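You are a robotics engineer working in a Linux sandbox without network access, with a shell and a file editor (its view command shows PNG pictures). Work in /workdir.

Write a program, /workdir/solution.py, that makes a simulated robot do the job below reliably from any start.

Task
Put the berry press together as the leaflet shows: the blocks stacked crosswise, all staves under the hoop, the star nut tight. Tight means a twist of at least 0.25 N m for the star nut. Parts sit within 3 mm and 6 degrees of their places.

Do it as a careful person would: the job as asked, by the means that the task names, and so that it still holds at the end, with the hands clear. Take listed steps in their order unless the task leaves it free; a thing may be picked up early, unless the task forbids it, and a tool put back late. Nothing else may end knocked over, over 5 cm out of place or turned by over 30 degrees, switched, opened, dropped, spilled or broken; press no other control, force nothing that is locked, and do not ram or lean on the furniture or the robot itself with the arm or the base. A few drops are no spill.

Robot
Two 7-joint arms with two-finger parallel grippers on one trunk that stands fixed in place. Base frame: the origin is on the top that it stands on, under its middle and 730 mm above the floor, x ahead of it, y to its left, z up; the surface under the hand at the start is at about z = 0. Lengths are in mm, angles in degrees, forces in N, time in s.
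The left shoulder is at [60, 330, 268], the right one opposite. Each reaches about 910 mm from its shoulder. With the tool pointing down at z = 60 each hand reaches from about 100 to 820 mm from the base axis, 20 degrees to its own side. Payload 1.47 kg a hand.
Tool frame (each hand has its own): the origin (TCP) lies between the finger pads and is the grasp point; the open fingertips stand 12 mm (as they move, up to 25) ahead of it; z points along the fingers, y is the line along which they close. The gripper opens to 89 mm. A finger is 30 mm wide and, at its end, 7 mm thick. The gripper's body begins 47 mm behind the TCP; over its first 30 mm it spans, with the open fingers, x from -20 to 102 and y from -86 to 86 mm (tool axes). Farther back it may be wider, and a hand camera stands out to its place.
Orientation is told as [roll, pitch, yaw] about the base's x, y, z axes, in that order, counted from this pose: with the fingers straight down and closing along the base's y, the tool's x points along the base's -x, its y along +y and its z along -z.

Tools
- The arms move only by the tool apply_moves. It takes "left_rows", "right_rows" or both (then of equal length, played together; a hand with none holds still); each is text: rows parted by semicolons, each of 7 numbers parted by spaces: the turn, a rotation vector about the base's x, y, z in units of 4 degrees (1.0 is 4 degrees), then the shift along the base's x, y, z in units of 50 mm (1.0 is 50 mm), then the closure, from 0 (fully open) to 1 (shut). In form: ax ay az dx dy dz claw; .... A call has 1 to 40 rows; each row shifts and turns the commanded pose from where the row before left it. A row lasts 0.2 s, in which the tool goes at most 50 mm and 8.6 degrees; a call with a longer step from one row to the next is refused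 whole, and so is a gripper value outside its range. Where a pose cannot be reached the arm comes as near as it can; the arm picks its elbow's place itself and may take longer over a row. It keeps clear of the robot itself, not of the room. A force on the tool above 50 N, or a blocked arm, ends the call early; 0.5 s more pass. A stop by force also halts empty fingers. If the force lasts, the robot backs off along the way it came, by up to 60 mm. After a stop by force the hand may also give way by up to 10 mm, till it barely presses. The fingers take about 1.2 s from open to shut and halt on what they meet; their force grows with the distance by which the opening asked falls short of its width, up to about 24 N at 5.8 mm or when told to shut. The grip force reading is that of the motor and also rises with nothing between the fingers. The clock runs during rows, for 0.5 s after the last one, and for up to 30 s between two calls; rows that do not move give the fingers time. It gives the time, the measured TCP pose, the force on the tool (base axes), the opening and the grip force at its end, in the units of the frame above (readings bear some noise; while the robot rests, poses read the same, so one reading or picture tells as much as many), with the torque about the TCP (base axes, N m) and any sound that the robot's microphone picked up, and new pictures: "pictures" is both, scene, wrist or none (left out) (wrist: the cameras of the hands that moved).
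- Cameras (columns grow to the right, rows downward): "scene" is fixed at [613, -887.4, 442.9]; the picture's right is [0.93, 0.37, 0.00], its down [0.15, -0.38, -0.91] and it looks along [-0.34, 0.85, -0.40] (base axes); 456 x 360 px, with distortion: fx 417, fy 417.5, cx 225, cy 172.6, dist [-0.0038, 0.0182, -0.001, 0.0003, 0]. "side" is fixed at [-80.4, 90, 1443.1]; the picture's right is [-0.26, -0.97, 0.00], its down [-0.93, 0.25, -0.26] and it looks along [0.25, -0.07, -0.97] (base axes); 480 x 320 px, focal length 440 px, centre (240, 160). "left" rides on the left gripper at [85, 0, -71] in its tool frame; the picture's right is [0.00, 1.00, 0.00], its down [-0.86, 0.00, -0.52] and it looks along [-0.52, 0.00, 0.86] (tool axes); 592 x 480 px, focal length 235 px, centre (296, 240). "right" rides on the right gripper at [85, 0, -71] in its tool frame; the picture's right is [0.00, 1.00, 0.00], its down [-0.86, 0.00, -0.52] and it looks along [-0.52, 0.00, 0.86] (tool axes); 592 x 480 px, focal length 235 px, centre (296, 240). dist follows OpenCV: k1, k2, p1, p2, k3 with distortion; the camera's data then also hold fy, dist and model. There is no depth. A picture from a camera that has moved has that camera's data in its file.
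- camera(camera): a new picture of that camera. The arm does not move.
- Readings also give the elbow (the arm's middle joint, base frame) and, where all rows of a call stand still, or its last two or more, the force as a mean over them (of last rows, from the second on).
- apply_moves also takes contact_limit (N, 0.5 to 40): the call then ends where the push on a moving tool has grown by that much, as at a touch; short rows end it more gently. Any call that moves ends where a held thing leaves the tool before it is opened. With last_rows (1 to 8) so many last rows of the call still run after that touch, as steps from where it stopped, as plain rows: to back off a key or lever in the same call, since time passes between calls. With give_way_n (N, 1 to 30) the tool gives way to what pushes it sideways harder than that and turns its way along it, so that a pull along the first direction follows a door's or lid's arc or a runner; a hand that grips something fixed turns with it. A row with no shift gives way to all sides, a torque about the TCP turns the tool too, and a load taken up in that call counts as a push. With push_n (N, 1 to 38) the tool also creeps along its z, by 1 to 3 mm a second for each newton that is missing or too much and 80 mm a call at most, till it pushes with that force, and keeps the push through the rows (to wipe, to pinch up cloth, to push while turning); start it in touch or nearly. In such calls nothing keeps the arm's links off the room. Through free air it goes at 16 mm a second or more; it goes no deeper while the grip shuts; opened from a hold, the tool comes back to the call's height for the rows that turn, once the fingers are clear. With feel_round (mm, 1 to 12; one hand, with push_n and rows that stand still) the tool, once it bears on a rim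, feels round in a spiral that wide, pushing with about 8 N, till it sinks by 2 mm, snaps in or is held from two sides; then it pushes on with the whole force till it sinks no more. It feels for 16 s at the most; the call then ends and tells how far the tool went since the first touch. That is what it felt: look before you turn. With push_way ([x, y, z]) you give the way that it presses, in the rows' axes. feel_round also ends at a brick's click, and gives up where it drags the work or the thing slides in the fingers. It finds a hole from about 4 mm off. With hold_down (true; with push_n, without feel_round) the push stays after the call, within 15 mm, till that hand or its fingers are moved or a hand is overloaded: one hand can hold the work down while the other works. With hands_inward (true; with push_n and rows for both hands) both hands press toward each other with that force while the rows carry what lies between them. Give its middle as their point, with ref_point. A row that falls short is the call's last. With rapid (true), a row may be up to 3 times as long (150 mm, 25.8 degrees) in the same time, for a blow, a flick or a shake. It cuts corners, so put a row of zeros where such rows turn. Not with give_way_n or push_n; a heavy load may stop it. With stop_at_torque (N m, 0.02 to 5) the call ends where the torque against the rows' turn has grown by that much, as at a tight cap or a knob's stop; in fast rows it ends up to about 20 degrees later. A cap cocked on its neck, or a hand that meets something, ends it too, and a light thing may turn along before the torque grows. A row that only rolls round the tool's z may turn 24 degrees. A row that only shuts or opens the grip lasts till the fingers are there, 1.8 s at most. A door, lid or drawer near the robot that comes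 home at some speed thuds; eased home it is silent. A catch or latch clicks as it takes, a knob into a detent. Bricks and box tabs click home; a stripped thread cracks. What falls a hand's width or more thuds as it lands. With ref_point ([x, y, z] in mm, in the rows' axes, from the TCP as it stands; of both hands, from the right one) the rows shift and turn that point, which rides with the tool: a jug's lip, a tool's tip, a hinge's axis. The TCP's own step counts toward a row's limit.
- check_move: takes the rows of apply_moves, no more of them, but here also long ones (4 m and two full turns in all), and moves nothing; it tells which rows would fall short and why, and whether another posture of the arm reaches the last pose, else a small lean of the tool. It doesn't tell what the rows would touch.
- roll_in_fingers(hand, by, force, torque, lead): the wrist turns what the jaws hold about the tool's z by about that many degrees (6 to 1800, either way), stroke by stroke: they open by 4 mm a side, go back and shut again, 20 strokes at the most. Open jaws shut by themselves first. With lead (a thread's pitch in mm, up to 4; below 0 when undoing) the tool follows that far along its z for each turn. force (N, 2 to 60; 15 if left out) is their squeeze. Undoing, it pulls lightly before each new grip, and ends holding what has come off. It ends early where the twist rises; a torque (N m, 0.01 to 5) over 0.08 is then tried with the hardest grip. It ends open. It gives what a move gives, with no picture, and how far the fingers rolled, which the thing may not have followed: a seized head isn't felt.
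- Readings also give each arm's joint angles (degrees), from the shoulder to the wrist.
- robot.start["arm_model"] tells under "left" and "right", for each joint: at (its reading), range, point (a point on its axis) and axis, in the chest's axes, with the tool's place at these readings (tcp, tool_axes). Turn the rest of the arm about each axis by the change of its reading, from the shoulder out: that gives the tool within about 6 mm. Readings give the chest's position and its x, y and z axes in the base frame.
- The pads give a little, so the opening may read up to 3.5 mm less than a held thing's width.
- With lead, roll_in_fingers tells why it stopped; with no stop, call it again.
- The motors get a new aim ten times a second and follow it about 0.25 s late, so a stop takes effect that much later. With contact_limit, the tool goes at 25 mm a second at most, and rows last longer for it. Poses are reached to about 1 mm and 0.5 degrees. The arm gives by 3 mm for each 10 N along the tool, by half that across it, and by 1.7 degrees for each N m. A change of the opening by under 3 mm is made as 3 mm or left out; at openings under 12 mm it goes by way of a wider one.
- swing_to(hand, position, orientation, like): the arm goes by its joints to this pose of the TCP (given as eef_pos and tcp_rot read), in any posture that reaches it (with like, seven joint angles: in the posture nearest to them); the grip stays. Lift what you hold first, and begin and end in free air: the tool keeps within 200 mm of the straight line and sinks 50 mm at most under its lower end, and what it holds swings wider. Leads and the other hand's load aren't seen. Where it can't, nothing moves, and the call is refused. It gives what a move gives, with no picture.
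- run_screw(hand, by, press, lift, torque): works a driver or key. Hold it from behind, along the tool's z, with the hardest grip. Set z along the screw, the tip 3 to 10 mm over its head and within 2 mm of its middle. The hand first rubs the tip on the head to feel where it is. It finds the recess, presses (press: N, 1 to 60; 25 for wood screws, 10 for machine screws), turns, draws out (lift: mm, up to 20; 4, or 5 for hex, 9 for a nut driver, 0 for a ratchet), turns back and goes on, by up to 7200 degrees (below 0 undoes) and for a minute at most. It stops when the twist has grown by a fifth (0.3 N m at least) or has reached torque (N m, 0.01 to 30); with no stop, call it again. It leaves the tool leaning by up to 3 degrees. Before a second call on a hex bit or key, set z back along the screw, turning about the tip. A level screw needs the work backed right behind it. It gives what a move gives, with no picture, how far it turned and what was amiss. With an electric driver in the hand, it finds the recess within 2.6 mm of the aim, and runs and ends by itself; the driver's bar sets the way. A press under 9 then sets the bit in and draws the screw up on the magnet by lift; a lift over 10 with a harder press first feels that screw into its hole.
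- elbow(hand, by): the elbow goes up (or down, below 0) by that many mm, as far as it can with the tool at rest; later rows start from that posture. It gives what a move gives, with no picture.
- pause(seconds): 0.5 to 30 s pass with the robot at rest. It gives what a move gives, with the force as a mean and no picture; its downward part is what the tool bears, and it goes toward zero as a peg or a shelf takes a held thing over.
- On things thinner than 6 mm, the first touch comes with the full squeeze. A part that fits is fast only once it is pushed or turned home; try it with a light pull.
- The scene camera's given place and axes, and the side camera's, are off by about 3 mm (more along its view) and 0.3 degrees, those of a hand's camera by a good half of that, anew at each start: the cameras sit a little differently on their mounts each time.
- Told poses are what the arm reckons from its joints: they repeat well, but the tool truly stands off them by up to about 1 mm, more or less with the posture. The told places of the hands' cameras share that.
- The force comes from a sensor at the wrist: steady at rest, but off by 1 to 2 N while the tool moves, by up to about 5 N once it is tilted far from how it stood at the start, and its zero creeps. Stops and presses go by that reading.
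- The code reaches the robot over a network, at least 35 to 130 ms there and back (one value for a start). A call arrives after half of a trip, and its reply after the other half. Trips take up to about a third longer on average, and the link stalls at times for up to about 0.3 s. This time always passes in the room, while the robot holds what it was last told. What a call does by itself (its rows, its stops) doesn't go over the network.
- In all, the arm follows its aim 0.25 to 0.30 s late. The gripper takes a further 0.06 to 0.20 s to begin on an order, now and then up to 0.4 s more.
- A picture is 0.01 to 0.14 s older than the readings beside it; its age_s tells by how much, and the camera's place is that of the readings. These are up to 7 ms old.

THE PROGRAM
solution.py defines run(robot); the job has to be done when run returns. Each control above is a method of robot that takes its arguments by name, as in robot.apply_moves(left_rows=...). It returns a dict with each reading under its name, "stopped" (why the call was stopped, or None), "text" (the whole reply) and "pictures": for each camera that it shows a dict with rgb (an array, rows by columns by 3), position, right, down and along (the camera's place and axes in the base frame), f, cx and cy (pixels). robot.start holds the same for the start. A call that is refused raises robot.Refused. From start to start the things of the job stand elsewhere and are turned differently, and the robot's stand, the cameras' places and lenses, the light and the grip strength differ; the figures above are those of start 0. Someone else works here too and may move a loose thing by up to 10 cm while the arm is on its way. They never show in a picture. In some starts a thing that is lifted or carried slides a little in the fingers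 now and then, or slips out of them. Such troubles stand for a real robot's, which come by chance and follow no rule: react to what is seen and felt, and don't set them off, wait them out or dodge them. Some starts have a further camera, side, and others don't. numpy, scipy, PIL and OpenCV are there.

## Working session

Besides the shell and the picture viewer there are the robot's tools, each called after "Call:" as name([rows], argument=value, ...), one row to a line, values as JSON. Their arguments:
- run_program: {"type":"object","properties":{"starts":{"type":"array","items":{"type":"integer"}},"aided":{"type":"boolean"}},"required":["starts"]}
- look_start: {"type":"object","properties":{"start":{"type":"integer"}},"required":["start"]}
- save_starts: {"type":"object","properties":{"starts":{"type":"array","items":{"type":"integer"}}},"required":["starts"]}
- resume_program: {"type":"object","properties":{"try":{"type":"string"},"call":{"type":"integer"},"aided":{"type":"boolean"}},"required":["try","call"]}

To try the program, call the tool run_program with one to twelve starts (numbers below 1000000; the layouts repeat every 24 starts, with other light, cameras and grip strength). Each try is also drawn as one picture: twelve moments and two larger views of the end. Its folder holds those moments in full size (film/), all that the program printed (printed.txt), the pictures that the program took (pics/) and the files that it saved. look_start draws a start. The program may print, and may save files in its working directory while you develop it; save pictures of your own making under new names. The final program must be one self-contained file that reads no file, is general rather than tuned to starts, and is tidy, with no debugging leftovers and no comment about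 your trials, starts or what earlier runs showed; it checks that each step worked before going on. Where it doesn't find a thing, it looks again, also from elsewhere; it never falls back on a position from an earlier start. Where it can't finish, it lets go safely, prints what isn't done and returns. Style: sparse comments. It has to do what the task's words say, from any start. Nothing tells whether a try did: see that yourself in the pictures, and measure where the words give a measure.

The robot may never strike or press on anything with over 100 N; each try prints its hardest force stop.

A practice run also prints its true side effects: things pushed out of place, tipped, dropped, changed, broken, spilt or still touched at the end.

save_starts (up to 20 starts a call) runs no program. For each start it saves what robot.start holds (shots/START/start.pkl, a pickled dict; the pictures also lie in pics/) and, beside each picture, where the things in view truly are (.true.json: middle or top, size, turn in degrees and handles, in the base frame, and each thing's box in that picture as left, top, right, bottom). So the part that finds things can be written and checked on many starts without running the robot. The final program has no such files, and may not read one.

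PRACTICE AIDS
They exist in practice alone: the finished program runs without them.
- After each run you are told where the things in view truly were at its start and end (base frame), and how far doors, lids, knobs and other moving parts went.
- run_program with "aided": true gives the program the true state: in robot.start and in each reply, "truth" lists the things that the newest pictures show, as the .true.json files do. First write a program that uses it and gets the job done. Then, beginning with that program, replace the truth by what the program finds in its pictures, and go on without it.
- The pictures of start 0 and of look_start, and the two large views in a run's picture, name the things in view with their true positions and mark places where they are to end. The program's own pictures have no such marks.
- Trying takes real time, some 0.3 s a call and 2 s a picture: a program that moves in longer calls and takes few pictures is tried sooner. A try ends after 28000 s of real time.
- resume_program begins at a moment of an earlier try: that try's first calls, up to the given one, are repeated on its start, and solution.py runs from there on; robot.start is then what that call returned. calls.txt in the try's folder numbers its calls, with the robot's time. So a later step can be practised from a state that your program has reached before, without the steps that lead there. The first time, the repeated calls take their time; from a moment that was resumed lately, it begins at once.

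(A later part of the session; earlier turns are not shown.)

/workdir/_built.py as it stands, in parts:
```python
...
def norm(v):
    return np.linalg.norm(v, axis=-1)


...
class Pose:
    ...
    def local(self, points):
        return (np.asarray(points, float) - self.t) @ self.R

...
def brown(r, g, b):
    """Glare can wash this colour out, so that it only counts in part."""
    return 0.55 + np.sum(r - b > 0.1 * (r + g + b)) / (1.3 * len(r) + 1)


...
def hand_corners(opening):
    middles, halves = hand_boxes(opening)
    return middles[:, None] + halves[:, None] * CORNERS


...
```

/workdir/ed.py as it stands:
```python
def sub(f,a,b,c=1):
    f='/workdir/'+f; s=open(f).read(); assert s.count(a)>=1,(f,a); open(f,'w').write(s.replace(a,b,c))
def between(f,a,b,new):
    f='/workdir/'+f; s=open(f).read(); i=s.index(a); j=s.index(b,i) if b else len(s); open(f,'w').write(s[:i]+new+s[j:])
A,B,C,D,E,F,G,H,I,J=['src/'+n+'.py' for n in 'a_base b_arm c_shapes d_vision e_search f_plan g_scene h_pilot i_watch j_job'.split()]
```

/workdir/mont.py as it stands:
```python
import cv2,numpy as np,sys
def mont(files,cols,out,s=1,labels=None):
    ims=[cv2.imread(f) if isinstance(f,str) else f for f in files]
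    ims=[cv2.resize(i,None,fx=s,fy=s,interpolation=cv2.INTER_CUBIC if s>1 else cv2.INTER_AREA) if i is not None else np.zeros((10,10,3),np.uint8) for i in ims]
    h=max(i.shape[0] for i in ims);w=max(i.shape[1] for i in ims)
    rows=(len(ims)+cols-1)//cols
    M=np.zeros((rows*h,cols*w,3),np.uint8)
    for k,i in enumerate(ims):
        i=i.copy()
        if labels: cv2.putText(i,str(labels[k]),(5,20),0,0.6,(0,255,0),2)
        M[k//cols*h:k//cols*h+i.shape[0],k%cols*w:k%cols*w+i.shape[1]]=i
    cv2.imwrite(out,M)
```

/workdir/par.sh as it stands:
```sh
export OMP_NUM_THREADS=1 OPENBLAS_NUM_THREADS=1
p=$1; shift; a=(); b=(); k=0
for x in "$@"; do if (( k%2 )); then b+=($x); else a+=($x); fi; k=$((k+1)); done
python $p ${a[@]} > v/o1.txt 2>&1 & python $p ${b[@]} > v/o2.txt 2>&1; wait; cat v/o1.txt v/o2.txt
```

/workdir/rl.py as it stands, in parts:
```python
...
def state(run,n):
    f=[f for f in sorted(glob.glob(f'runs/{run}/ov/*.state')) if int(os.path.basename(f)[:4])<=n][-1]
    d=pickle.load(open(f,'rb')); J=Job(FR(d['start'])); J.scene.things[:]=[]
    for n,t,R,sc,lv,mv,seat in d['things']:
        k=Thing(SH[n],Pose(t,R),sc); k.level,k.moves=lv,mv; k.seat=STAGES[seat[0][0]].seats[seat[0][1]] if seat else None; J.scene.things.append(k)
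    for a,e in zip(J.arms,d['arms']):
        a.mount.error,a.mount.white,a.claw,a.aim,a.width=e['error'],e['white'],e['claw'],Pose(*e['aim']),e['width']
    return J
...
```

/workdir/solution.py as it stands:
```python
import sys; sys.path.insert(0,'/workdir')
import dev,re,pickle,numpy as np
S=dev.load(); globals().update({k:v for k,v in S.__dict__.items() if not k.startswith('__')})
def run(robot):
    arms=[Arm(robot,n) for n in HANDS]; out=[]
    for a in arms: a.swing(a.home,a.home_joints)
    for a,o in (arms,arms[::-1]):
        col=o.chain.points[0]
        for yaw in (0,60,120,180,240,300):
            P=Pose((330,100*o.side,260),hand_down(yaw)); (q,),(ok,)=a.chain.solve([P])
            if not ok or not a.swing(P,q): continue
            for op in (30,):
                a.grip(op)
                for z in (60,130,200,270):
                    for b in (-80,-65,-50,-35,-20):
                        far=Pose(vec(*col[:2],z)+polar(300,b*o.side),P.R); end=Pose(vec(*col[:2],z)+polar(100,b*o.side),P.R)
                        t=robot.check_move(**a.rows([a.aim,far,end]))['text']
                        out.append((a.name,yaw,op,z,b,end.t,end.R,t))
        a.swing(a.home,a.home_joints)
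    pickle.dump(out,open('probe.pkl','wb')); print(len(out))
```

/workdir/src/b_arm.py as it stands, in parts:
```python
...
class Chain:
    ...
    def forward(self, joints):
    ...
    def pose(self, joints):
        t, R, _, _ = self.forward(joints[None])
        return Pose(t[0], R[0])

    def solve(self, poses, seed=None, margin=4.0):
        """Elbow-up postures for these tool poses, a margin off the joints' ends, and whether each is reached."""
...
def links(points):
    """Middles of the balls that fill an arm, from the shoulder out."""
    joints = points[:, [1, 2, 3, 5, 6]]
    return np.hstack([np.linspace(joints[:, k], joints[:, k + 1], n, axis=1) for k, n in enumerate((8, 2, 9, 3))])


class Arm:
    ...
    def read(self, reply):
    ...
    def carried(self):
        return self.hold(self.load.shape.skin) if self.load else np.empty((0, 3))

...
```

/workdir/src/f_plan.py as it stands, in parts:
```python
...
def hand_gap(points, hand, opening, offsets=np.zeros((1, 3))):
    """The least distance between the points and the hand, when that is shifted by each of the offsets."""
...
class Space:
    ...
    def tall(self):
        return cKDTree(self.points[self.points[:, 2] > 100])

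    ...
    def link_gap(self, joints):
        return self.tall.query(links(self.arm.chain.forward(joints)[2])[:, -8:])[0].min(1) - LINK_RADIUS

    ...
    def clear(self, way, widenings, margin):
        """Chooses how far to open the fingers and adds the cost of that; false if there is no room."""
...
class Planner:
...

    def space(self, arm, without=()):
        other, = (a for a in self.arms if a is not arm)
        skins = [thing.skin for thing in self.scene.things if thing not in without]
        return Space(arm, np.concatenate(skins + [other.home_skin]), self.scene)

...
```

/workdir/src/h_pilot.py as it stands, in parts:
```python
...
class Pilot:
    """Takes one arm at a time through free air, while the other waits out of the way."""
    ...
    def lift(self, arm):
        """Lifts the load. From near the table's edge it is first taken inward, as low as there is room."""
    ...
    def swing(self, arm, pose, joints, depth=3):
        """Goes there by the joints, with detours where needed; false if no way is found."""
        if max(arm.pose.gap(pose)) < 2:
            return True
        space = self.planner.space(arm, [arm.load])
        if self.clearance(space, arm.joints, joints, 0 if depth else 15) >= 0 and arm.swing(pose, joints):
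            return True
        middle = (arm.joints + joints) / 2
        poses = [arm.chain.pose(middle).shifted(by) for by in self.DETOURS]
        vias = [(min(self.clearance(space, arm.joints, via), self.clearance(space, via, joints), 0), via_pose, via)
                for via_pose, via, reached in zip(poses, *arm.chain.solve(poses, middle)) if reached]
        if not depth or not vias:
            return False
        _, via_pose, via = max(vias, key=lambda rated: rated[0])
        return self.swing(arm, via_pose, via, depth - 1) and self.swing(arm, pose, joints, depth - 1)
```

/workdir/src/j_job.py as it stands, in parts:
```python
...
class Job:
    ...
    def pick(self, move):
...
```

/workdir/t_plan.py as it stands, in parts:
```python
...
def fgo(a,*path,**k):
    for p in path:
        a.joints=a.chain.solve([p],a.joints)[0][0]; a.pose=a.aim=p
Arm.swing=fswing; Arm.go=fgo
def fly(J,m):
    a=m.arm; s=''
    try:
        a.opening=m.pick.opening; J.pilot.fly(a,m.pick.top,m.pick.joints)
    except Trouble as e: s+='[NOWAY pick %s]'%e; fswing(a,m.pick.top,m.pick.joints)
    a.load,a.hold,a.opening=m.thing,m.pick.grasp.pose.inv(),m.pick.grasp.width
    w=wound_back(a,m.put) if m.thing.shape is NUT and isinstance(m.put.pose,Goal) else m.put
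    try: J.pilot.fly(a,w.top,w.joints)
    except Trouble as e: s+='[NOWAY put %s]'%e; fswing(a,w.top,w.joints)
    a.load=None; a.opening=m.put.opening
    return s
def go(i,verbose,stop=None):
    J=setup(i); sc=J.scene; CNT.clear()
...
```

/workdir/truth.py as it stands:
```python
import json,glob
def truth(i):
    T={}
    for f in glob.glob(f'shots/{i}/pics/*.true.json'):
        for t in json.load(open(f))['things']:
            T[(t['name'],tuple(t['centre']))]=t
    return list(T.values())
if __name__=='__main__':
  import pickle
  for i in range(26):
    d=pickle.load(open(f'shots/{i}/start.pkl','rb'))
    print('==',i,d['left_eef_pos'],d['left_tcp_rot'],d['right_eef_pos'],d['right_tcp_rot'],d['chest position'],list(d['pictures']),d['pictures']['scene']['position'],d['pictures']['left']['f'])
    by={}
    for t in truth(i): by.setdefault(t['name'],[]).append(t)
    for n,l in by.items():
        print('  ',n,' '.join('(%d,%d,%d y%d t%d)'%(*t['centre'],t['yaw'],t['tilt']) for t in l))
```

```bash
cd /workdir && python3 - <<'E'
s=open('t_plan.py').read()
s=s.replace("Arm.swing=fswing; Arm.go=fgo","""GO=[]
def fgo2(a,*path,**k):
    if 'contact_limit' in k: GO.append('[in %d at %d]'%(norm(path[-1].t-a.aim.t),a.aim(a.carried)[:,2].min()))
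    fgo(a,*path,**k)
Arm.swing=fswing; Arm.go=fgo2; Arm.reaches=lambda a,*p:bool(a.chain.solve(p,a.joints,0)[1].all())
_t=Pilot.turn_over_mat
def tom(p,a,r):
    ok=_t(p,a,r); GO.append('[HUB %s]'%ok); return ok
Pilot.turn_over_mat=tom""")
s=s.replace("""m.pick.grasp.width
    w=""","""m.pick.grasp.width
    m.thing.pose=m.pick.pose; fgo(a,m.pick.hand); pl=J.scene.mat.pose.local(m.thing.middle); J.pilot.lift(a)
    if not GO and norm(np.clip(pl,-Pilot.INNER_TABLE,Pilot.INNER_TABLE)-pl)>20: GO.append('[edge %d up]'%norm(np.clip(pl,-Pilot.INNER_TABLE,Pilot.INNER_TABLE)-pl))
    w=""")
s=s.replace("    return s\n","    s+=''.join(GO); GO.clear()\n    return s\n")
open('t_plan.py','w').write(s)
E
time ./par.sh t_plan.py $(seq 0 23)
```

```text
0 24s (fly 2) moves 24 swings 65  stL7 haL9 haR11[in 59 at 31] blR11 blL14[in 88 at 31] blR25* blR2 blR15* blR1 thR1 stL1 stR1 stR0 stR1 stR1[in 46 at 57] stL0 stL1 stL1[in 109 at 51] stL17* stL1 stR35*! stL1 hoR11 NL1
2 22s (fly 2) moves 26 swings 68  stL7 haL9 SHOVE(left [35. -3. -0.] gap 27.4 cost 24 tilt 44) haR14[in 38 at 31] blR4 blL13* blL15 blR18* blR2 blR21* blR2 thL3 stL1 stL2 stL1 stL0[in 99 at 23] stL1 stR0 stL1[in 26 at 57] stL18* stR0 stR16* stR1 stR48* stR1 hoR12 NR0
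4 157s (fly 4) moves 24 swings 70  stL7 haR9 haL14[in 94 at 22] blL8 blL14[in 54 at 31] blR26* blR1 blR19*[HUB False] blR2 thR1 stL1 stR0 stR1 stR0 stR1[in 45 at 57] stL1[in 31 at 57] stR1 stR1[in 98 at 49] stL72*! stL1 stL17*[in 37 at 23] stL0[in 40 at 32] hoR11 NL9
6 15s (fly 2) moves 28 swings 81  stL7 haL9[in 63 at 31] haR21 blR15[HUB True] blL21[in 42 at 31] blR7* blL16* blL9 blR21* blR8 thR1 stR0 stR1[in 45 at 57] stL1[in 109 at 23] stL1 stR1 stR15* stR1 stL15* stL1 stR16*[in 96 at 23] stR1 stL15* stL1 stL18*[in 94 at 23] stL1[in 49 at 31] hoR11[in 51 at 32] NL1
8 23s (fly 1) moves 25 swings 69  stL7 SHOVE(left [-35.   0.  -0.] gap 5.0 cost 33 tilt 45) haL8 haL22*[in 72 at 57] haR14 blL14 blL15 blR7* blL17* blL9 blR30* blR8 thR1 stL0[in 29 at 23] stR1 stR1 stL0 stL1 stL1 stR1[in 45 at 57] stR1[in 92 at 23] stL1[in 74 at 31] stL19* stL1 hoR11 NL1
10 41s (fly 2) moves 27 swings 77  stL8 haL11 SHOVE(left [28. 35. -0.] gap 13.4 cost 9 tilt 45) haL29[in 86 at 31] blL11* blL19* blL12 blR14*[edge 27 up][HUB True] blR6 blR5* blR9 blL21* blL9 thL1 stR1 stL1 stL1 stR1 stL1[edge 103 up] stL1[in 55 at 49] stR0[in 80 at 57] stL1 stR17* stL1 stR17* stR24 hoL11 NL1
12 12s (fly 1) moves 23 swings 60  stL7 haL9 haR9 blR7 blR12 blL13 blL9* blR1 thR1 stR1 stL0 stR0 stR1 stL1 stL1 stR1 stR1[in 41 at 57] stL1[in 59 at 58] stL6* stL15* stL1 hoR11[in 38 at 31] NL1
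14 13s (fly 2) moves 25 swings 65  stL7 haL9 haR10[in 54 at 31] blR6 blR12 blR11* blR1 blL33*[in 27 at 24] blL10[in 30 at 32] thR0 stR0 stR1 stR0 stL1 stL1 stL0[in 96 at 23] stL1 stL17* stL1 stL15* stL1 stR10*[in 65 at 31] stL1 hoR11 NL1
16 14s (fly 2) moves 27 swings 82  stL7 haR12 haL33[in 42 at 97] blL8 blR15 blL11* blL19* blR1 blL14*[in 38 at 31] blL13[in 40 at 32] thR1 stL1 stR1 stR1 stL1 stL1 stR1 stL22* stL1 stR14*[HUB True] stL1 stL18*[in 56 at 23] stL1[in 50 at 32] stR26* stL1 hoR11 NL1
18 13s (fly 2) moves 26 swings 75  stL7 haL9 haR10 blR13 blR22* blR17* blR6 blL9* blR3 blR25* blR2 thR1 stR0 stL1 stR1 stL1 stR1 stL1[in 83 at 23] stR7[in 67 at 31] stR1[in 44 at 57] stR18* stL1 stR16* stL1 hoR11 NL1
20 8s (fly 1) moves 23 swings 60  stL7 haL8 haR9 blR6 blR14 blL13[in 61 at 31] blR33* blR12 thR1 stL1 stR1 stR3 stR1 stR1[in 99 at 49] stL2 stL0 stL1 stR12*[in 45 at 57] stL1 stR1[in 40 at 57] hoR11 NR7*[in 74 at 32] NR2[in 50 at 32]
22 10s (fly 3) moves 26 swings 74  stL7 haR9 haL9 blL6 blR15 blR41* blR1 blL20*[NOWAY put no clear way back for the left arm][HUB False] blL9 thR1 stL0 stR0 stR0 stL1 stR1[in 22 at 57] stR9[in 67 at 31] stL12* stL1 stL21*[HUB True] stR1 stR18*[in 72 at 23] stR1 stL17* stL1[in 20 at 32] hoR11 NL1
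1 8s (fly 1) moves 23 swings 63  stR6 haL9 haR10[in 26 at 31] blL6 blR9 blR12 blL12[in 59 at 31] thR1 stR0 stL0 stL0[in 92 at 23] stR1 stR1 stR1 stR1 stR14* stL1 stL16* stL1 stR20*[in 70 at 23] stR20 hoR11 NL4
3 21s (fly 2) moves 27 swings 71  stL7 haL8 haR9 blR16 blR11* blL16* blL5 blL39* blL8 blR21* blR2 thR1 stL1 stL3 stL1[edge 98 up] stR0 stR1 stR0 stR1 stL1[in 34 at 23] stR19[in 87 at 31] stL18* stL15* stL1 hoR11 NR14* NR1
5 12s (fly 2) moves 23 swings 66  stL7 haR9 haL13[edge 97 up] blR9 blR10 blL15[in 38 at 31] blR20* blR2 thR1 stL1 stR0 stR0 stR1 stR1 stR1 stL1 stR1[in 69 at 57] stR14* stL1 stR35*[in 101 at 23] stL1 hoR11 NL1
7 16s (fly 2) moves 24 swings 67  stL7 haL8[edge 91 up] haR11 blR7 blL10 blR9* blR1 blR13* blR1 thR1 stL1 stR0 stL1 stR1[in 68 at 57] stL1[in 26 at 31] stR1 stR3 stR1 stR20* stL1 stL18* stL1 hoR11 NL1
9 16s (fly 4) moves 25 swings 66  stL8 haL11 haL32[in 75 at 32] blR13 blR42*[HUB True] blL9 blL25*[edge 25 up] blL16[in 50 at 32] blL23* blL14 thR1 stR1 stL0 stL0 stL1 stL1 stL1 stL1[in 107 at 49] stL1[in 107 at 24] stL15* stR1 stR21*[in 61 at 31] stL24 hoL11 NL1
11 8s (fly 1) moves 23 swings 64  stL7 haR9 haL14[in 63 at 31] blL6 blR15 blL14 blR11* blR1 thR1 stL1 stR0 stR0 stL1 stL1[edge 84 up] stL1 stL1 stR0[in 31 at 57] stR37* stL1 stL18* stL1 hoR11 NL1
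13 21s (fly 3) moves 25 swings 70  stL7 haR12 haL14[in 100 at 48] blR10[NOWAY pick no clear way for the right arm][NOWAY put no clear way back for the right arm][HUB False] blL21* blL11 blR20* blR3 blR14* blR2 thR1 stL0 stL1 stL2 stL1 stL0 stL1[in 76 at 31] stR0[in 84 at 57] stR17* stR13 stR24* stR1 stR21 hoR11[in 34 at 31] NL1
15 13s (fly 2) moves 25 swings 65  stL7 haL8 haR32[in 55 at 31] blR7 blL9[in 79 at 31] blR23 blR13*[HUB True] blR5 thR1 stL1 stL1 stR1 stL0[in 80 at 31] stL1[in 20 at 57] stR0[in 86 at 57] stR1 stR15* stR1 stR16* stR1 stL16* stL1 hoR11 NR13*[in 78 at 32] NR5[in 40 at 32]
17 15s (fly 2) moves 25 swings 70  stL7 haL8 haL30[in 84 at 32] blR12 blL17 blR8* blL16* blR1 blR44* blR2 thL8 stR0 stL1 stL1 stL1 stL1[in 85 at 31] stL1 stR1[in 74 at 57] stR13[in 83 at 31] stL14* stL1 stR20* stL1 hoR11 NL1
19 11s (fly 2) moves 25 swings 66  stL7 haL22[edge 105 up] haL12*[in 21 at 31] haR11 blL6 blL9 blR33 blL22*[edge 55 up] blL12[in 49 at 31] thR1 stL1 stL0[in 55 at 31] stR1 stR1 stR1[in 78 at 58] stL1 stL1[in 49 at 57] stL17* stL1 stR15* stL1 stL15* stL1 hoR11 NL1
21 21s (fly 2) moves 25 swings 68  stL7 haL8 haL17[in 59 at 31] blR13 blL41* blL11[in 29 at 31] blL13* blR8 blR32* blR8 thR1 stL1 stR1 stL1 stR0 stR1 stL0[in 87 at 57] stL1[in 86 at 31] stL1 stR14*[in 39 at 89][HUB False] stL1 stL25* stL1 hoR11 NL1
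23 13s (fly 3) moves 25 swings 71  stR7 haL10 haL14*[in 56 at 57] haL14 blR12 blL15 blL21* blL8 blR25*[HUB True] blL5 thR1 stL0[in 28 at 23] stL1 stL1[in 107 at 49] stL2[in 108 at 23] stR1 stR1 stL1 stL1 stR17* stR2 stR14*[in 107 at 23] stR1 hoL11 NL1
real	5m52.908s
user	8m35.379s
sys	0m9.479s
```

```bash
cd /workdir && cat dev.py | head -30 && cat vt.py | head -20 && diff -r /tmp/src_ctx12 src
```

```text
import sys,glob,pickle,types,time
import numpy as np, cv2
np.set_printoptions(precision=2,suppress=True,linewidth=170)
def build():
    return '\n\n'.join(open(f).read() for f in sorted(glob.glob('/workdir/src/*.py')))
def load():
    m=types.ModuleType('sol'); src=build(); open('/workdir/_built.py','w').write(src); exec(compile(src,'/workdir/_built.py','exec'),m.__dict__); sys.modules['sol']=m; return m
OFF={6:(0,100),8:(0,100),9:(-50,150),10:(-50,50),13:(0,50),15:(0,100),19:(0,100),21:(0,100),23:(-50,150)}
def off(i): return np.array([*OFF.get(i%24,(0,0)),0.])
def data(i): return pickle.load(open(f'/workdir/data/{i}.pkl','rb'))
import dev,pickle,time,cv2,numpy as np
from mont import mont
S=dev.load(); globals().update({k:v for k,v in S.__dict__.items() if not k.startswith('__')})
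from truth import truth
def mkview(p,M):
    tool=Pose(p['pos'],Rotation.from_euler('xyz',p['rot'],degrees=True).as_matrix()@DOWN)
    v=View(p,M[p['hand']],tool,p['opening']); v.tag=p.get('tag'); return v
def views_of(i):
    M={h:Mount() for h in HANDS}
    return [mkview(p,M) for p in dev.data(i)],M
COL={'stave':(0,255,0),'block':(255,255,0),'base':(0,255,255)}
def draw(view,things,s=2,mask=True):
    im=view.rgb[...,::-1].copy()
    if mask: im[~view.free]=(im[~view.free]*.6+(60,0,0)).astype(np.uint8)
    im=cv2.resize(im,None,fx=s,fy=s,interpolation=cv2.INTER_CUBIC)
    for t in things:
        m=Match(t,[view],things)
        for u,v in view.project(t.pose(t.shape.points[m.index])):
            cv2.circle(im,(int(((u+.5)*s-.5)*16),int(((v+.5)*s-.5)*16)),14,COL.get(t.shape.name,(255,0,255)),-1,cv2.LINE_AA,4)
    return im
diff -r /tmp/src_ctx12/b_arm.py src/b_arm.py
95,96c95,97
<         balls = links(self.chain.forward(self.home_joints[None])[2])[0]
<         balls = np.r_[balls, balls[:1] - np.outer((40, 80, 120), EZ)]
---
>         _, _, points, axes = self.chain.forward(self.home_joints[None])
>         shoulder = points[0, 0] - np.r_[np.outer((40, 80, 120), EZ), 50 * self.side * axes[:, 1]]
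>         balls = np.r_[links(points)[0], shoulder]
diff -r /tmp/src_ctx12/c_shapes.py src/c_shapes.py
92a93,97
> def brown(r, g, b):
>     """Glare can wash this colour out, so that it only counts in part."""
>     return 0.55 + np.sum(r - b > 0.1 * (r + g + b)) / (1.3 * len(r) + 1)
> 
> 
129c134
<     plate = Shape('half plate', 2, convincing=0.46).outline(outline, 16).outline(outline, 0, 7, up=-EZ)
---
>     plate = Shape('half plate', 2, brown, 0.46).outline(outline, 16).outline(outline, 0, 7, up=-EZ)
diff -r /tmp/src_ctx12/f_plan.py src/f_plan.py
189a190,195
>     def gap_along(self, path):
>         """The least room round the hand and its load on a straight way through these poses."""
>         steps = [a.toward(b, share) for a, b in zip(path, path[1:]) for share in np.linspace(0.1, 1, 10)]
>         load = cKDTree(self.points).query([step(self.arm.carried) for step in steps], distance_upper_bound=30)[0]
>         return min(load.min(), *(hand_gap(self.points, step, self.arm.opening) for step in steps))
> 
diff -r /tmp/src_ctx12/h_pilot.py src/h_pilot.py
6a7
>     INNER_TABLE = vec(295, 330, np.inf)
10a12,25
>     def lift(self, arm):
>         """Lifts the load. From near the table's edge it is first taken inward, as low as there is room."""
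>         mat, loose, near = self.planner.scene.mat.pose, backed_off(arm.aim, 24), backed_off(arm.aim)
>         place = mat.local(arm.load.middle)
>         inward = mat.R @ (np.clip(place, -self.INNER_TABLE, self.INNER_TABLE) - place)
>         for low in (loose, near, near.shifted(40 * EZ)) if norm(inward) > 20 else ():
>             over = low.shifted(inward)
>             path = low, over, raised(over, arm.carried)
>             if self.planner.space(arm, [arm.load]).gap_along(path) > 8 and arm.reaches(*path):
>                 arm.go(loose, low, pace=(6, 15))
>                 arm.go(over, contact_limit=8)
>                 return arm.go(path[-1], pace=25)
>         arm.go(loose, near, raised(near, arm.carried), pace=(6, 15, 25))
> 
41c56,57
<             self.park(arm)
---
>             if not (arm.load and self.turn_over_mat(arm, joints[6])):
>                 self.park(arm)
43a60,66
> 
>     def turn_over_mat(self, arm, roll):
>         """Takes the load to an easy posture over the mat, and rolls the wrist there."""
>         hub = raised(Pose(self.planner.scene.mat.pose((30, 190 * arm.side, 0)), DOWN), arm.carried)
>         (joints,), _ = arm.chain.solve([hub.shifted(10 * EZ)])
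>         postures = np.r_[joints[:6], arm.joints[6]], np.r_[joints[:6], roll]
>         return all(self.swing(arm, arm.chain.pose(posture), posture, 2) for posture in postures)
diff -r /tmp/src_ctx12/i_watch.py src/i_watch.py
124c124
<         return Search(views, (middle - (400, 480), middle + (345, 480)))
---
>         return Search(views, (middle - (400, 510), middle + (345, 510)))
diff -r /tmp/src_ctx12/j_job.py src/j_job.py
141,142c141
<     @staticmethod
<     def pick(move):
---
>     def pick(self, move):
152,153c151
<         near = backed_off(arm.aim)
<         arm.go(backed_off(arm.aim, 24), near, raised(near, arm.carried), pace=(6, 15, 25))
---
>         self.pilot.lift(arm)
```

```bash
cd /workdir && cat > /tmp/dbg_fly.py <<'E'
import sys; sys.path.insert(0,'/workdir')
import t_plan
from t_plan import *
LOGS=[]
def terms(space,start,end):
    arm=space.arm
    joints=np.linspace(start,end,4+int(np.abs(end-start).max()/4)); t,R,_,_=arm.chain.forward(joints)
    skin=np.r_[hand_corners(arm.opening).reshape(-1,3),arm.carried[::15]]@R.transpose(0,2,1)+t[:,None]
    room=space.tall.query(skin,distance_upper_bound=80)[0].min(1)
    for k in np.flatnonzero(room<80): room[k]=min(room[k],hand_gap(space.tall.data,Pose(t[k],R[k]),arm.opening))
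    return np.array([np.minimum(room,30),space.link_gap(joints),skin[...,2].min(1)])
old=Pilot.swing
def sw(p,arm,pose,joints,depth=3):
    s=arm.joints.copy(); P=arm.pose
    ok=old(p,arm,pose,joints,depth)
    if not ok:
        sp=p.planner.space(arm,[arm.load]); g=terms(sp,s,joints)
        print('  fail d',depth,arm.name,bool(arm.load),P.t.round(),'->',pose.t.round(),'q',s.round(),joints.round(),'min',g.min(1).round(),'ends',g[:,0].round(),g[:,-1].round(),'argmin',g.argmin(1),len(g[0]))
    return ok
Pilot.swing=sw
for i in sys.argv[1:]: t_plan.go(int(i),False)
E
python3 /tmp/dbg_fly.py 13 22 21 | cut -c1-330
```

```text
  fail d 0 right False [ 302. -167.  340.] -> [ 69. 101. 200.] q [ 29. -36.   3. 131.   2.  86.  17.] [ 89.  -5.   0. 128.  -0.  58. -41.] min [  3.  32. 188.] ends [ 30. 176. 328.] [ 11.  32. 188.] argmin [15 17 17] 18
  fail d 1 right False [ 270. -470.  350.] -> [ 69. 101. 200.] q [-34. -44.  -0. 133.  -0.  91.  66.] [ 89.  -5.   0. 128.  -0.  58. -41.] min [  4.  32. 188.] ends [ 30. 171. 338.] [ 11.  32. 188.] argmin [31 33 33] 34
  fail d 0 right False [169.  -6. 330.] -> [ 69. 101. 200.] q [ 62. -27.   7. 126.   4.  81.  -5.] [ 89.  -5.   0. 128.  -0.  58. -41.] min [  5.  32. 188.] ends [ 30. 179. 318.] [ 11.  32. 188.] argmin [11 12 12] 13
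  fail d 1 right False [ 302. -167.  340.] -> [ 69. 101. 200.] q [ 29. -36.   3. 131.   2.  86.  17.] [ 89.  -5.   0. 128.  -0.  58. -41.] min [  3.  32. 188.] ends [ 30. 176. 328.] [ 11.  32. 188.] argmin [15 17 17] 18
  fail d 2 right False [ 270. -470.  350.] -> [ 69. 101. 200.] q [-34. -44.  -0. 133.  -0.  91.  66.] [ 89.  -5.   0. 128.  -0.  58. -41.] min [  4.  32. 188.] ends [ 30. 171. 338.] [ 11.  32. 188.] argmin [31 33 33] 34
  fail d 0 right True [ 69. 101. 200.] -> [151.  53. 251.] q [ 89.  -5.  -0. 128.  -0.  58. -41.] [ 71. -15.   5. 129.   1.  66. -35.] min [  3.  32. 168.] ends [ 11.  32. 168.] [ 30. 111. 218.] argmin [1 0 0] 8
  fail d 1 right True [ 69. 101. 200.] -> [340. -45. 200.] q [ 89.  -5.  -0. 128.  -0.  58. -41.] [ 45. -12.   0. 134.  -0.  57. -44.] min [ -3.  32. 168.] ends [ 11.  32. 168.] [ 30. 145. 168.] argmin [2 0 0] 14
  fail d 0 right True [ 69. 101. 200.] -> [152.  49. 234.] q [ 89.  -5.  -0. 128.  -0.  58. -41.] [ 73. -15.   3. 132.   1.  63. -38.] min [  5.  32. 168.] ends [ 11.  32. 168.] [ 30. 106. 202.] argmin [1 0 0] 7
  fail d 1 right True [ 69. 101. 200.] -> [213. -18. 260.] q [ 89.  -5.  -0. 128.  -0.  58. -41.] [ 58. -25.   5. 136.   2.  69. -34.] min [  8.  32. 168.] ends [ 11.  32. 168.] [ 30. 149. 227.] argmin [1 0 0] 11
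  fail d 2 right True [ 69. 101. 200.] -> [ 375. -215.  210.] q [ 89.  -5.  -0. 128.  -0.  58. -41.] [ 20. -25.   0. 144.  -0.  61. -41.] min [ -3.  32. 168.] ends [ 11.  32. 168.] [ 30. 123. 178.] argmin [2 0 0] 21
  fail d 0 right True [ 69. 101. 200.] -> [130.  57. 270.] q [ 89.  -5.  -0. 128.  -0.  58. -41.] [ 76. -16.   3. 127.   2.  69. -23.] min [  3.  32. 168.] ends [ 11.  32. 168.] [ 30. 104. 237.] argmin [1 0 0] 8
  fail d 1 right True [ 69. 101. 200.] -> [169.  -6. 330.] q [ 89.  -5.  -0. 128.  -0.  58. -41.] [ 62. -27.   7. 126.   4.  81.  -5.] min [  5.  32. 168.] ends [ 11.  32. 168.] [ 30. 179. 298.] argmin [1 0 0] 13
  fail d 2 right True [ 69. 101. 200.] -> [ 302. -167.  340.] q [ 89.  -5.  -0. 128.  -0.  58. -41.] [ 29. -36.   3. 131.   2.  86.  17.] min [  3.  32. 168.] ends [ 11.  32. 168.] [ 30. 176. 308.] argmin [2 0 0] 18
  fail d 3 right True [ 69. 101. 200.] -> [ 270. -470.  350.] q [ 89.  -5.  -0. 128.  -0.  58. -41.] [-34. -44.  -0. 133.  -0.  91.  66.] min [  4.  32. 168.] ends [ 11.  32. 168.] [ 30. 171. 318.] argmin [2 0 0] 34
  fail d 0 right False [213. 138. 199.] -> [252. 130. 196.] q [ 80.  -5.   1. 138. -69.  36. -75.] [ 75.   1.   1. 125. -34.  48. -17.] min [ -1.  36. 161.] ends [  8.  47. 168.] [  1.  41. 161.] argmin [15  9 15] 18
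  fail d 1 right False [213. 138. 199.] -> [225. 145. 195.] q [ 80.  -5.   1. 138. -69.  36. -75.] [ 71.   8.   0. 113.   0.  59.  41.] min [ -0.  36. 161.] ends [  8.  47. 168.] [ 16.  45. 183.] argmin [14  9 14] 32
13 22s (fly 3) moves 25 swings 70  stL7 haR12 haL14[in 100 at 48] blR10[NOWAY pick no clear way for the right arm][NOWAY put no clear way back for the right arm][HUB False] blL21* blL11 blR20* blR3 blR14* blR2 thR1 stL0 stL1 stL2 stL1 stL0 stL1[in 76 at 31] stR0[in 84 at 57] stR17* stR13 stR24* stR1 stR21 hoR11[in 34 at 31] NL1
  fail d 0 right False [211.  95. 199.] -> [148.  77. 232.] q [ 89.  -1.   0. 131. -53.  63. -60.] [ 84.  -5.   5. 123. -23.  71.   9.] min [ -6.  39. 168.] ends [ 29.  39. 168.] [  0.  48. 200.] argmin [17  4  0] 21
  fail d 1 right False [211.  95. 199.] -> [225.  95. 195.] q [ 89.  -1.   0. 131. -53.  63. -60.] [ 69.  -1.  -0. 123.   0.  57.  69.] min [ 13.  39. 149.] ends [ 29.  39. 168.] [ 30.  83. 183.] argmin [10  0 14] 36
  fail d 0 left True [ 85. 198. 197.] -> [ 33. 273. 163.] q [ 171.  114. -115.  144.   30.  130.   77.] [110.  32. -77. 159.  25. 113. -29.] min [-13. -10.  59.] ends [  7. -10. 167.] [-12.  27.  59.] argmin [21  0 27] 30
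  fail d 1 left True [ 85. 198. 197.] -> [249. 239. 197.] q [ 171.  114. -115.  144.   30.  130.   77.] [   1.  -18.   -1.  144.   21.   94. -156.] min [ -6. -16.   9.] ends [  7. -10. 167.] [ 30. 117. 168.] argmin [28  3 31] 62
  fail d 0 left True [ 85. 198. 197.] -> [ 96. 266. 285.] q [ 171.  114. -115.  144.   30.  130.   77.] [ 154.   76. -108.  142.    2.  129.   74.] min [ -5. -10. 167.] ends [  7. -10. 167.] [ -5.  43. 253.] argmin [12  0  0] 13
  fail d 1 left True [ 85. 198. 197.] -> [173. 280.  81.] q [ 171.  114. -115.  144.   30.  130.   77.] [103.  48. -57. 138.  15.  97.  77.] min [  4. -20.  34.] ends [  7. -10. 167.] [ 30. 101.  34.] argmin [ 3  2 20] 21
  fail d 2 left True [ 85. 198. 197.] -> [375. 115. 244.] q [ 171.  114. -115.  144.   30.  130.   77.] [ 34. -17.   0. 132.  -0.  65.  77.] min [  4. -20.  20.] ends [  7. -10. 167.] [ 30. 154. 182.] argmin [ 5  2 22] 38
  fail d 0 left True [ 85. 198. 197.] -> [ 94. 240. 301.] q [ 171.  114. -115.  144.   30.  130.   77.] [ 146.   72. -117.  137.    5.  136.   84.] min [  1. -10. 167.] ends [  7. -10. 167.] [  2.  84. 269.] argmin [9 0 0] 14
  fail d 1 left True [ 85. 198. 197.] -> [ 83. 255. 213.] q [ 171.  114. -115.  144.   30.  130.   77.] [121.  43. -88. 147.  18. 127. 100.] min [ -5. -10. 155.] ends [  7. -10. 167.] [ -5.  86. 155.] argmin [17  0 20] 21
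  fail d 2 left True [ 85. 198. 197.] -> [ 93. 295. 267.] q [ 171.  114. -115.  144.   30.  130.   77.] [ 71. -29. -62. 151.   6. 124. 124.] min [ -9. -10. 155.] ends [  7. -10. 167.] [ -9.  68. 218.] argmin [38  0 19] 39
  fail d 3 left True [ 85. 198. 197.] -> [270. 470. 350.] q [ 171.  114. -115.  144.   30.  130.   77.] [-34. -44.   0. 133.  -0.  91.  66.] min [  1. -17.  86.] ends [  7. -10. 167.] [ 30. 171. 288.] argmin [ 7  2 24] 55
  fail d 0 left True [ 469. -172.  129.] -> [ 397. -233.  242.] q [51. 47.  0. 64. -1. 75. 79.] [37. 55.  7. 49. 50. 98. 70.] min [ 30. 122.  60.] ends [ 30. 122.  65.] [ 30. 163. 168.] argmin [0 1 3] 16
  fail d 1 left True [ 527. -214.  206.] -> [ 397. -233.  242.] q [ 65.  39.  -7.  79. -52.  53.  89.] [37. 55.  7. 49. 50. 98. 70.] min [ 30. 122.  60.] ends [ 30. 137. 171.] [ 30. 163. 168.] argmin [ 0 15 17] 29
22 12s (fly 4) moves 26 swings 74  stL7 haR9 haL9 blL6 blR15 blR41* blR1 blL20*[NOWAY put no clear way back for the left arm][HUB False] blL9 thR1 stL0 stR0 stR0 stL1 stR1[in 22 at 57] stR9[in 67 at 31] stL12* stL1 stL21*[HUB True] stR1 stR18*[in 72 at 23] stR1 stL17* stL1[in 20 at 32] hoR11 NL1
  fail d 0 right True [ 619. -288.  199.] -> [467. -17. 325.] q [  9.  51.  -0.  46.  -9. 112. -19.] [ 23.  30.   4.  63.  23. 112. -61.] min [ -8.  41. 168.] ends [ 10.  41. 168.] [ 30. 207. 246.] argmin [1 0 0] 14
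  fail d 1 right True [ 619. -288.  199.] -> [386. 192. 258.] q [  9.  51.  -0.  46.  -9. 112. -19.] [  35.   44.    6.   65.   51.   97. -116.] min [-12.  30. 116.] ends [ 10.  41. 168.] [ 30. 175. 168.] argmin [ 1  2 15] 28
  fail d 0 right True [ 619. -288.  199.] -> [ 520. -236.  380.] q [  9.  51.  -0.  46.  -9. 112. -19.] [ 15.  22.   0.  62.  -7. 118. -18.] min [  4.  41. 168.] ends [ 10.  41. 168.] [ 30. 249. 338.] argmin [1 0 0] 11
  fail d 1 right True [ 619. -288.  199.] -> [ 528. -198.  450.] q [  9.  51.  -0.  46.  -9. 112. -19.] [ 19.  30.  -0.  36.  -5. 128. -22.] min [  7.  41. 168.] ends [ 10.  41. 168.] [ 30. 319. 397.] argmin [1 0 0] 9
  fail d 2 right True [ 619. -288.  199.] -> [ 375. -165.  250.] q [  9.  51.  -0.  46.  -9. 112. -19.] [ 28. -23.  -0. 136.  -0.  67. -19.] min [ -1.  41. 168.] ends [ 10.  41. 168.] [ 30. 147. 178.] argmin [1 0 0] 26
21 20s (fly 2) moves 25 swings 68  stL7 haL8 haL17[in 59 at 31] blR13 blL41* blL11[in 29 at 31] blL13* blR8 blR32* blR8 thR1 stL1 stR1 stL1 stR0 stR1 stL0[in 87 at 57] stL1[in 86 at 31] stL1 stR14*[in 39 at 89][HUB False] stL1 stL25* stL1 hoR11 NL1
```

```bash
cd /workdir && python3 - <<'E'
from ed import *
sub(B,'''        balls = np.r_[links(points)[0], shoulder]
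        self.home_skin = np.r_[(balls[:, None] + (LINK_RADIUS + SELF_GAP) * SPHERE).reshape(-1, 3),
                               self.home(hand_corners(FULL_OPENING).reshape(-1, 3))]
        self.read(robot.start)
        self.aim = self.pose
''','''        self.home_balls = np.r_[links(points)[0], shoulder]
        self.read(robot.start)
        self.aim = self.pose

    def home_skin(self, gap):
        """Points that stand off the parked arm by a gap."""
        balls = self.home_balls[:, None] + (LINK_RADIUS + gap) * SPHERE
        return np.r_[balls.reshape(-1, 3), self.home(hand_corners(FULL_OPENING).reshape(-1, 3))]
''')
sub(F,'''    def space(self, arm, without=()):''','''    def space(self, arm, without=(), self_gap=SELF_GAP):''')
sub(F,"[other.home_skin])","[other.home_skin(self_gap)])")
sub(H,'''        space = self.planner.space(arm, [arm.load])
        if self.clearance''','''        space = self.planner.space(arm, [arm.load], SELF_GAP - 18)
        if self.clearance''')
sub(H,"posture, 2) for posture","posture) for posture")
E
python3 /tmp/dbg_fly.py 13 21 | cut -c1-330; python3 - <<'E'
import sys; sys.path.insert(0,'/workdir')
from rl import *
J=state('052_start106',105); l,r=J.arms
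import re
for line in open('runs/052_start106/log.txt'):
    if line[:4].strip() in('111','112','113','114') and ' . ' in line:
        print(line.strip()[:170])
        p,e=[np.array(x.split(),float) for x in re.findall(r'\(([^)]*)\)',line)[:2]]
        P=Pose(p,Rotation.from_euler('xyz',e,degrees=True).as_matrix()@DOWN); print('   gap',hand_gap(l.home_skin(SELF_GAP),P,43))
E
```

```text
13 20s (fly 2) moves 25 swings 67  stL7 haR12 haL14[in 100 at 48] blR10 blL21* blL11 blR20* blR3 blR14* blR2 thR1 stL0 stL1 stL2 stL1 stL0 stL1[in 76 at 31] stR0[in 84 at 57] stR17* stR13 stR24* stR1 stR21 hoR11[in 34 at 31] NL1
  fail d 0 right True [ 619. -288.  199.] -> [467. -17. 325.] q [  9.  51.  -0.  46.  -9. 112. -19.] [ 23.  30.   4.  63.  23. 112. -61.] min [ -8.  41. 168.] ends [ 10.  41. 168.] [ 30. 207. 246.] argmin [1 0 0] 14
  fail d 1 right True [ 619. -288.  199.] -> [386. 192. 258.] q [  9.  51.  -0.  46.  -9. 112. -19.] [  35.   44.    6.   65.   51.   97. -116.] min [-12.  30. 116.] ends [ 10.  41. 168.] [ 30. 175. 168.] argmin [ 1  2 15] 28
21 20s (fly 2) moves 25 swings 72  stL7 haL8 haL17[in 59 at 31] blR13 blL41* blL11[in 29 at 31] blL13* blR8 blR32* blR8 thR1 stL1 stR1 stL1 stR0 stR1 stL0[in 87 at 57] stL1[in 86 at 31] stL1 stR14*[in 39 at 89][HUB True] stL1 stL25* stL1 hoR11 NL1
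112   168  294       . apply r (275.6 175.0 84.1) (0.0 29.9 -179.9) F (1.5 0.6 0.8) op 43.7 j7 93
   gap 19.731497
114   170  295       . apply r (274.8 174.8 239.7) (-0.1 29.9 -179.9) F (1.5 0.8 1.0) op 43.7 j7 88
   gap 19.481262
```

```bash
cd /workdir && awk '$1>=106 && $1<=115' runs/052_start106/log.txt | cut -c1-220; grep -n '(17[6-9]\.[0-9] 14[5-9]' runs/052_start106/log.txt | cut -c1-220
```

```text
 106   155  286       . apply r (566.7 -130.2 229.4) (-0.1 24.9 0.0) F (-0.1 -0.9 -0.5) op 43.7 j7 -156 
 107   161  289       . swing r (276.3 174.0 201.7) (-0.1 30.0 -180.0) F (1.0 1.0 1.0) op 43.7 j7 98 
 110   166  292       . apply r (276.4 174.1 91.4) (0.0 29.9 -180.0) F (1.4 0.8 0.8) op 43.7 j7 108 
 111   166  293    refine strainer (284.0 175.5 17.4) y-179.9 t0.0 sc0.79L moved (-2.2 1.2 0.1) 0.0  
 112   168  294       . apply r (275.6 175.0 84.1) (0.0 29.9 -179.9) F (1.5 0.6 0.8) op 43.7 j7 93 
 112   168  294 TROUBLE could not make out or take hold of: strainer
 112   168  294 FIND ([array([283.98, 175.52,  17.36])],) 0
 114   170  295       . apply r (274.8 174.8 239.7) (-0.1 29.9 -179.9) F (1.5 0.8 1.0) op 43.7 j7 88 
 114   170  295 SURVEY the right hand did not get through ['(-0.1 1.0 -0.4 2.1 0.3 -1.5)', '(-2.4 1.9 -0.7 -0.4 -0.2 0.4)'] missing []
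 114   170  295 TROUBLE in recover the right hand did not get through
 114   170  295 FIND ([array([283.98, 175.52,  17.36])],) 1
 115   174  298       . swing r (270.0 -469.6 350.2) (-0.2 0.0 79.8) F (0.7 -0.3 0.0) op 43.7 j7 66 
379: 471   692  830       . apply r (177.9 148.6 52.8) (0.0 -14.9 -120.5) F (0.7 -1.0 -0.8) op 22.1 j7 13 
381: 473   693  832       . apply r (178.0 148.8 53.2) (0.0 -14.9 -120.5) F (1.0 -0.9 -0.6) op 22.1 j7 13 
382: 474   696  837       . apply r (178.1 149.2 42.3) (0.0 -14.9 -120.5) F (0.6 -1.2 0.1) op 22.1 j7 13 stopped in row 12 (right hand): TOUCH
383: 475   697  841       . apply r (178.0 149.0 42.2) (0.0 -15.0 -120.5) F (0.7 -1.2 0.2) op 22.1 j7 13 stopped in row 3 (right hand): TOUCH
385: 476   698  843       . apply r (178.0 148.9 42.2) (0.0 -15.0 -120.5) F (0.5 -0.9 -0.3) op 33.9 j7 13 
386: 477   700  844       . apply r (177.8 148.3 92.3) (0.0 -14.9 -120.5) F (0.4 -0.8 -0.7) op 33.9 j7 13 
390: 480   702  846       . apply r (177.3 148.2 195.7) (0.0 -14.9 -120.5) F (0.9 -0.9 -1.0) op 33.9 j7 14 
391: 481   704  848       . apply r (178.6 146.8 193.6) (0.2 -15.0 -120.1) F (2.2 -3.4 -3.2) op 87.6 j7 14 
```

```bash
cd /workdir && python3 - <<'E'
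import sys; sys.path.insert(0,'/workdir')
from rl import *
J=state('052_start106',105); l,r=J.arms
P=Pose((177.3,148.2,195.7),Rotation.from_euler('xyz',(0,-14.9,-120.5),degrees=True).as_matrix()@DOWN)
for op in (34,89): print(op,hand_gap(l.home_skin(SELF_GAP),P,op),hand_gap(l.home_skin(SELF_GAP-18),P,op))
E
awk '$1>=478 && $1<=484' runs/052_start106/log.txt | cut -c1-220
```

```text
34 -4.5152283 4.8643875
89 -4.5152283 4.4283247
 478   700  845    refine block (175.5 145.4 21.0) y-120.7 t0.0 sc0.61L moved (0.3 -0.1 0.0) 0.7  True
 478   700  845   CHECK block (175.5 145.4 21.0) y-120.7 t0.0 sc0.61L aside   
 478   700  845 PLAN lower blocks 0.5s block (175.5 145.4 21.0) y-120.7 t0.0 sc0.61L right final to (288.8 -44.4 71.1) gap 16.2 7.7 cost 2.3 0.0 2.6 w 74 op 89.0 86 tilt 15 15
 480   702  846       . apply r (177.3 148.2 195.7) (0.0 -14.9 -120.5) F (0.9 -0.9 -1.0) op 33.9 j7 14 
 481   704  848       . apply r (178.6 146.8 193.6) (0.2 -15.0 -120.1) F (2.2 -3.4 -3.2) op 87.6 j7 14 
 482   705  849       . swing r (166.8 147.8 204.5) (-3.8 -13.3 -111.4) F (1.3 -2.5 -0.3) op 88.5 j7 6 stopped (left hand): the arm was blocked (arm near the other arm)
 482   705  849 TROUBLE the right arm was stopped on its way
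 482   705  849 PLAN lower blocks 0.5s block (175.5 145.4 21.0) y59.3 t0.0 sc0.61L right final to (288.8 -44.4 71.1) gap 11.5 7.7 cost 3.0 0.0 2.6 w 74 op 89.0 86 tilt 14 15
 483   706  850       . apply r (167.1 147.7 203.3) (-3.5 -13.6 -111.7) F (0.6 -1.7 -0.9) op 88.5 j7 6 
 484   707  852       . swing r (167.1 147.7 203.4) (-3.6 -13.6 -111.6) F (0.8 -1.2 -0.8) op 88.5 j7 6 stopped (left hand): the arm was blocked (upper arm on the other arm)
 484   707  852 TROUBLE the right arm was stopped on its way
 484   707  852 PLAN lower blocks 0.4s block (175.5 145.4 21.0) y-120.7 t0.0 sc0.61L right final to (288.8 -44.4 71.1) gap 14.9 8.5 cost 3.1 0.0 3.7 w 74 op 89.0 86 tilt 15 15
```

```bash
cd /workdir && grep -n '.\{121,\}' src/*.py; cp /tmp/stub_full.py solution.py && cat solution.py
df -h /workdir | tail -1
```

```text
exec(open('/workdir/harness.py').read())
ST['limit']=14; ST['back']=4
def run(robot): main(robot)
/dev/vda        252G   37G   45G  46% /
```

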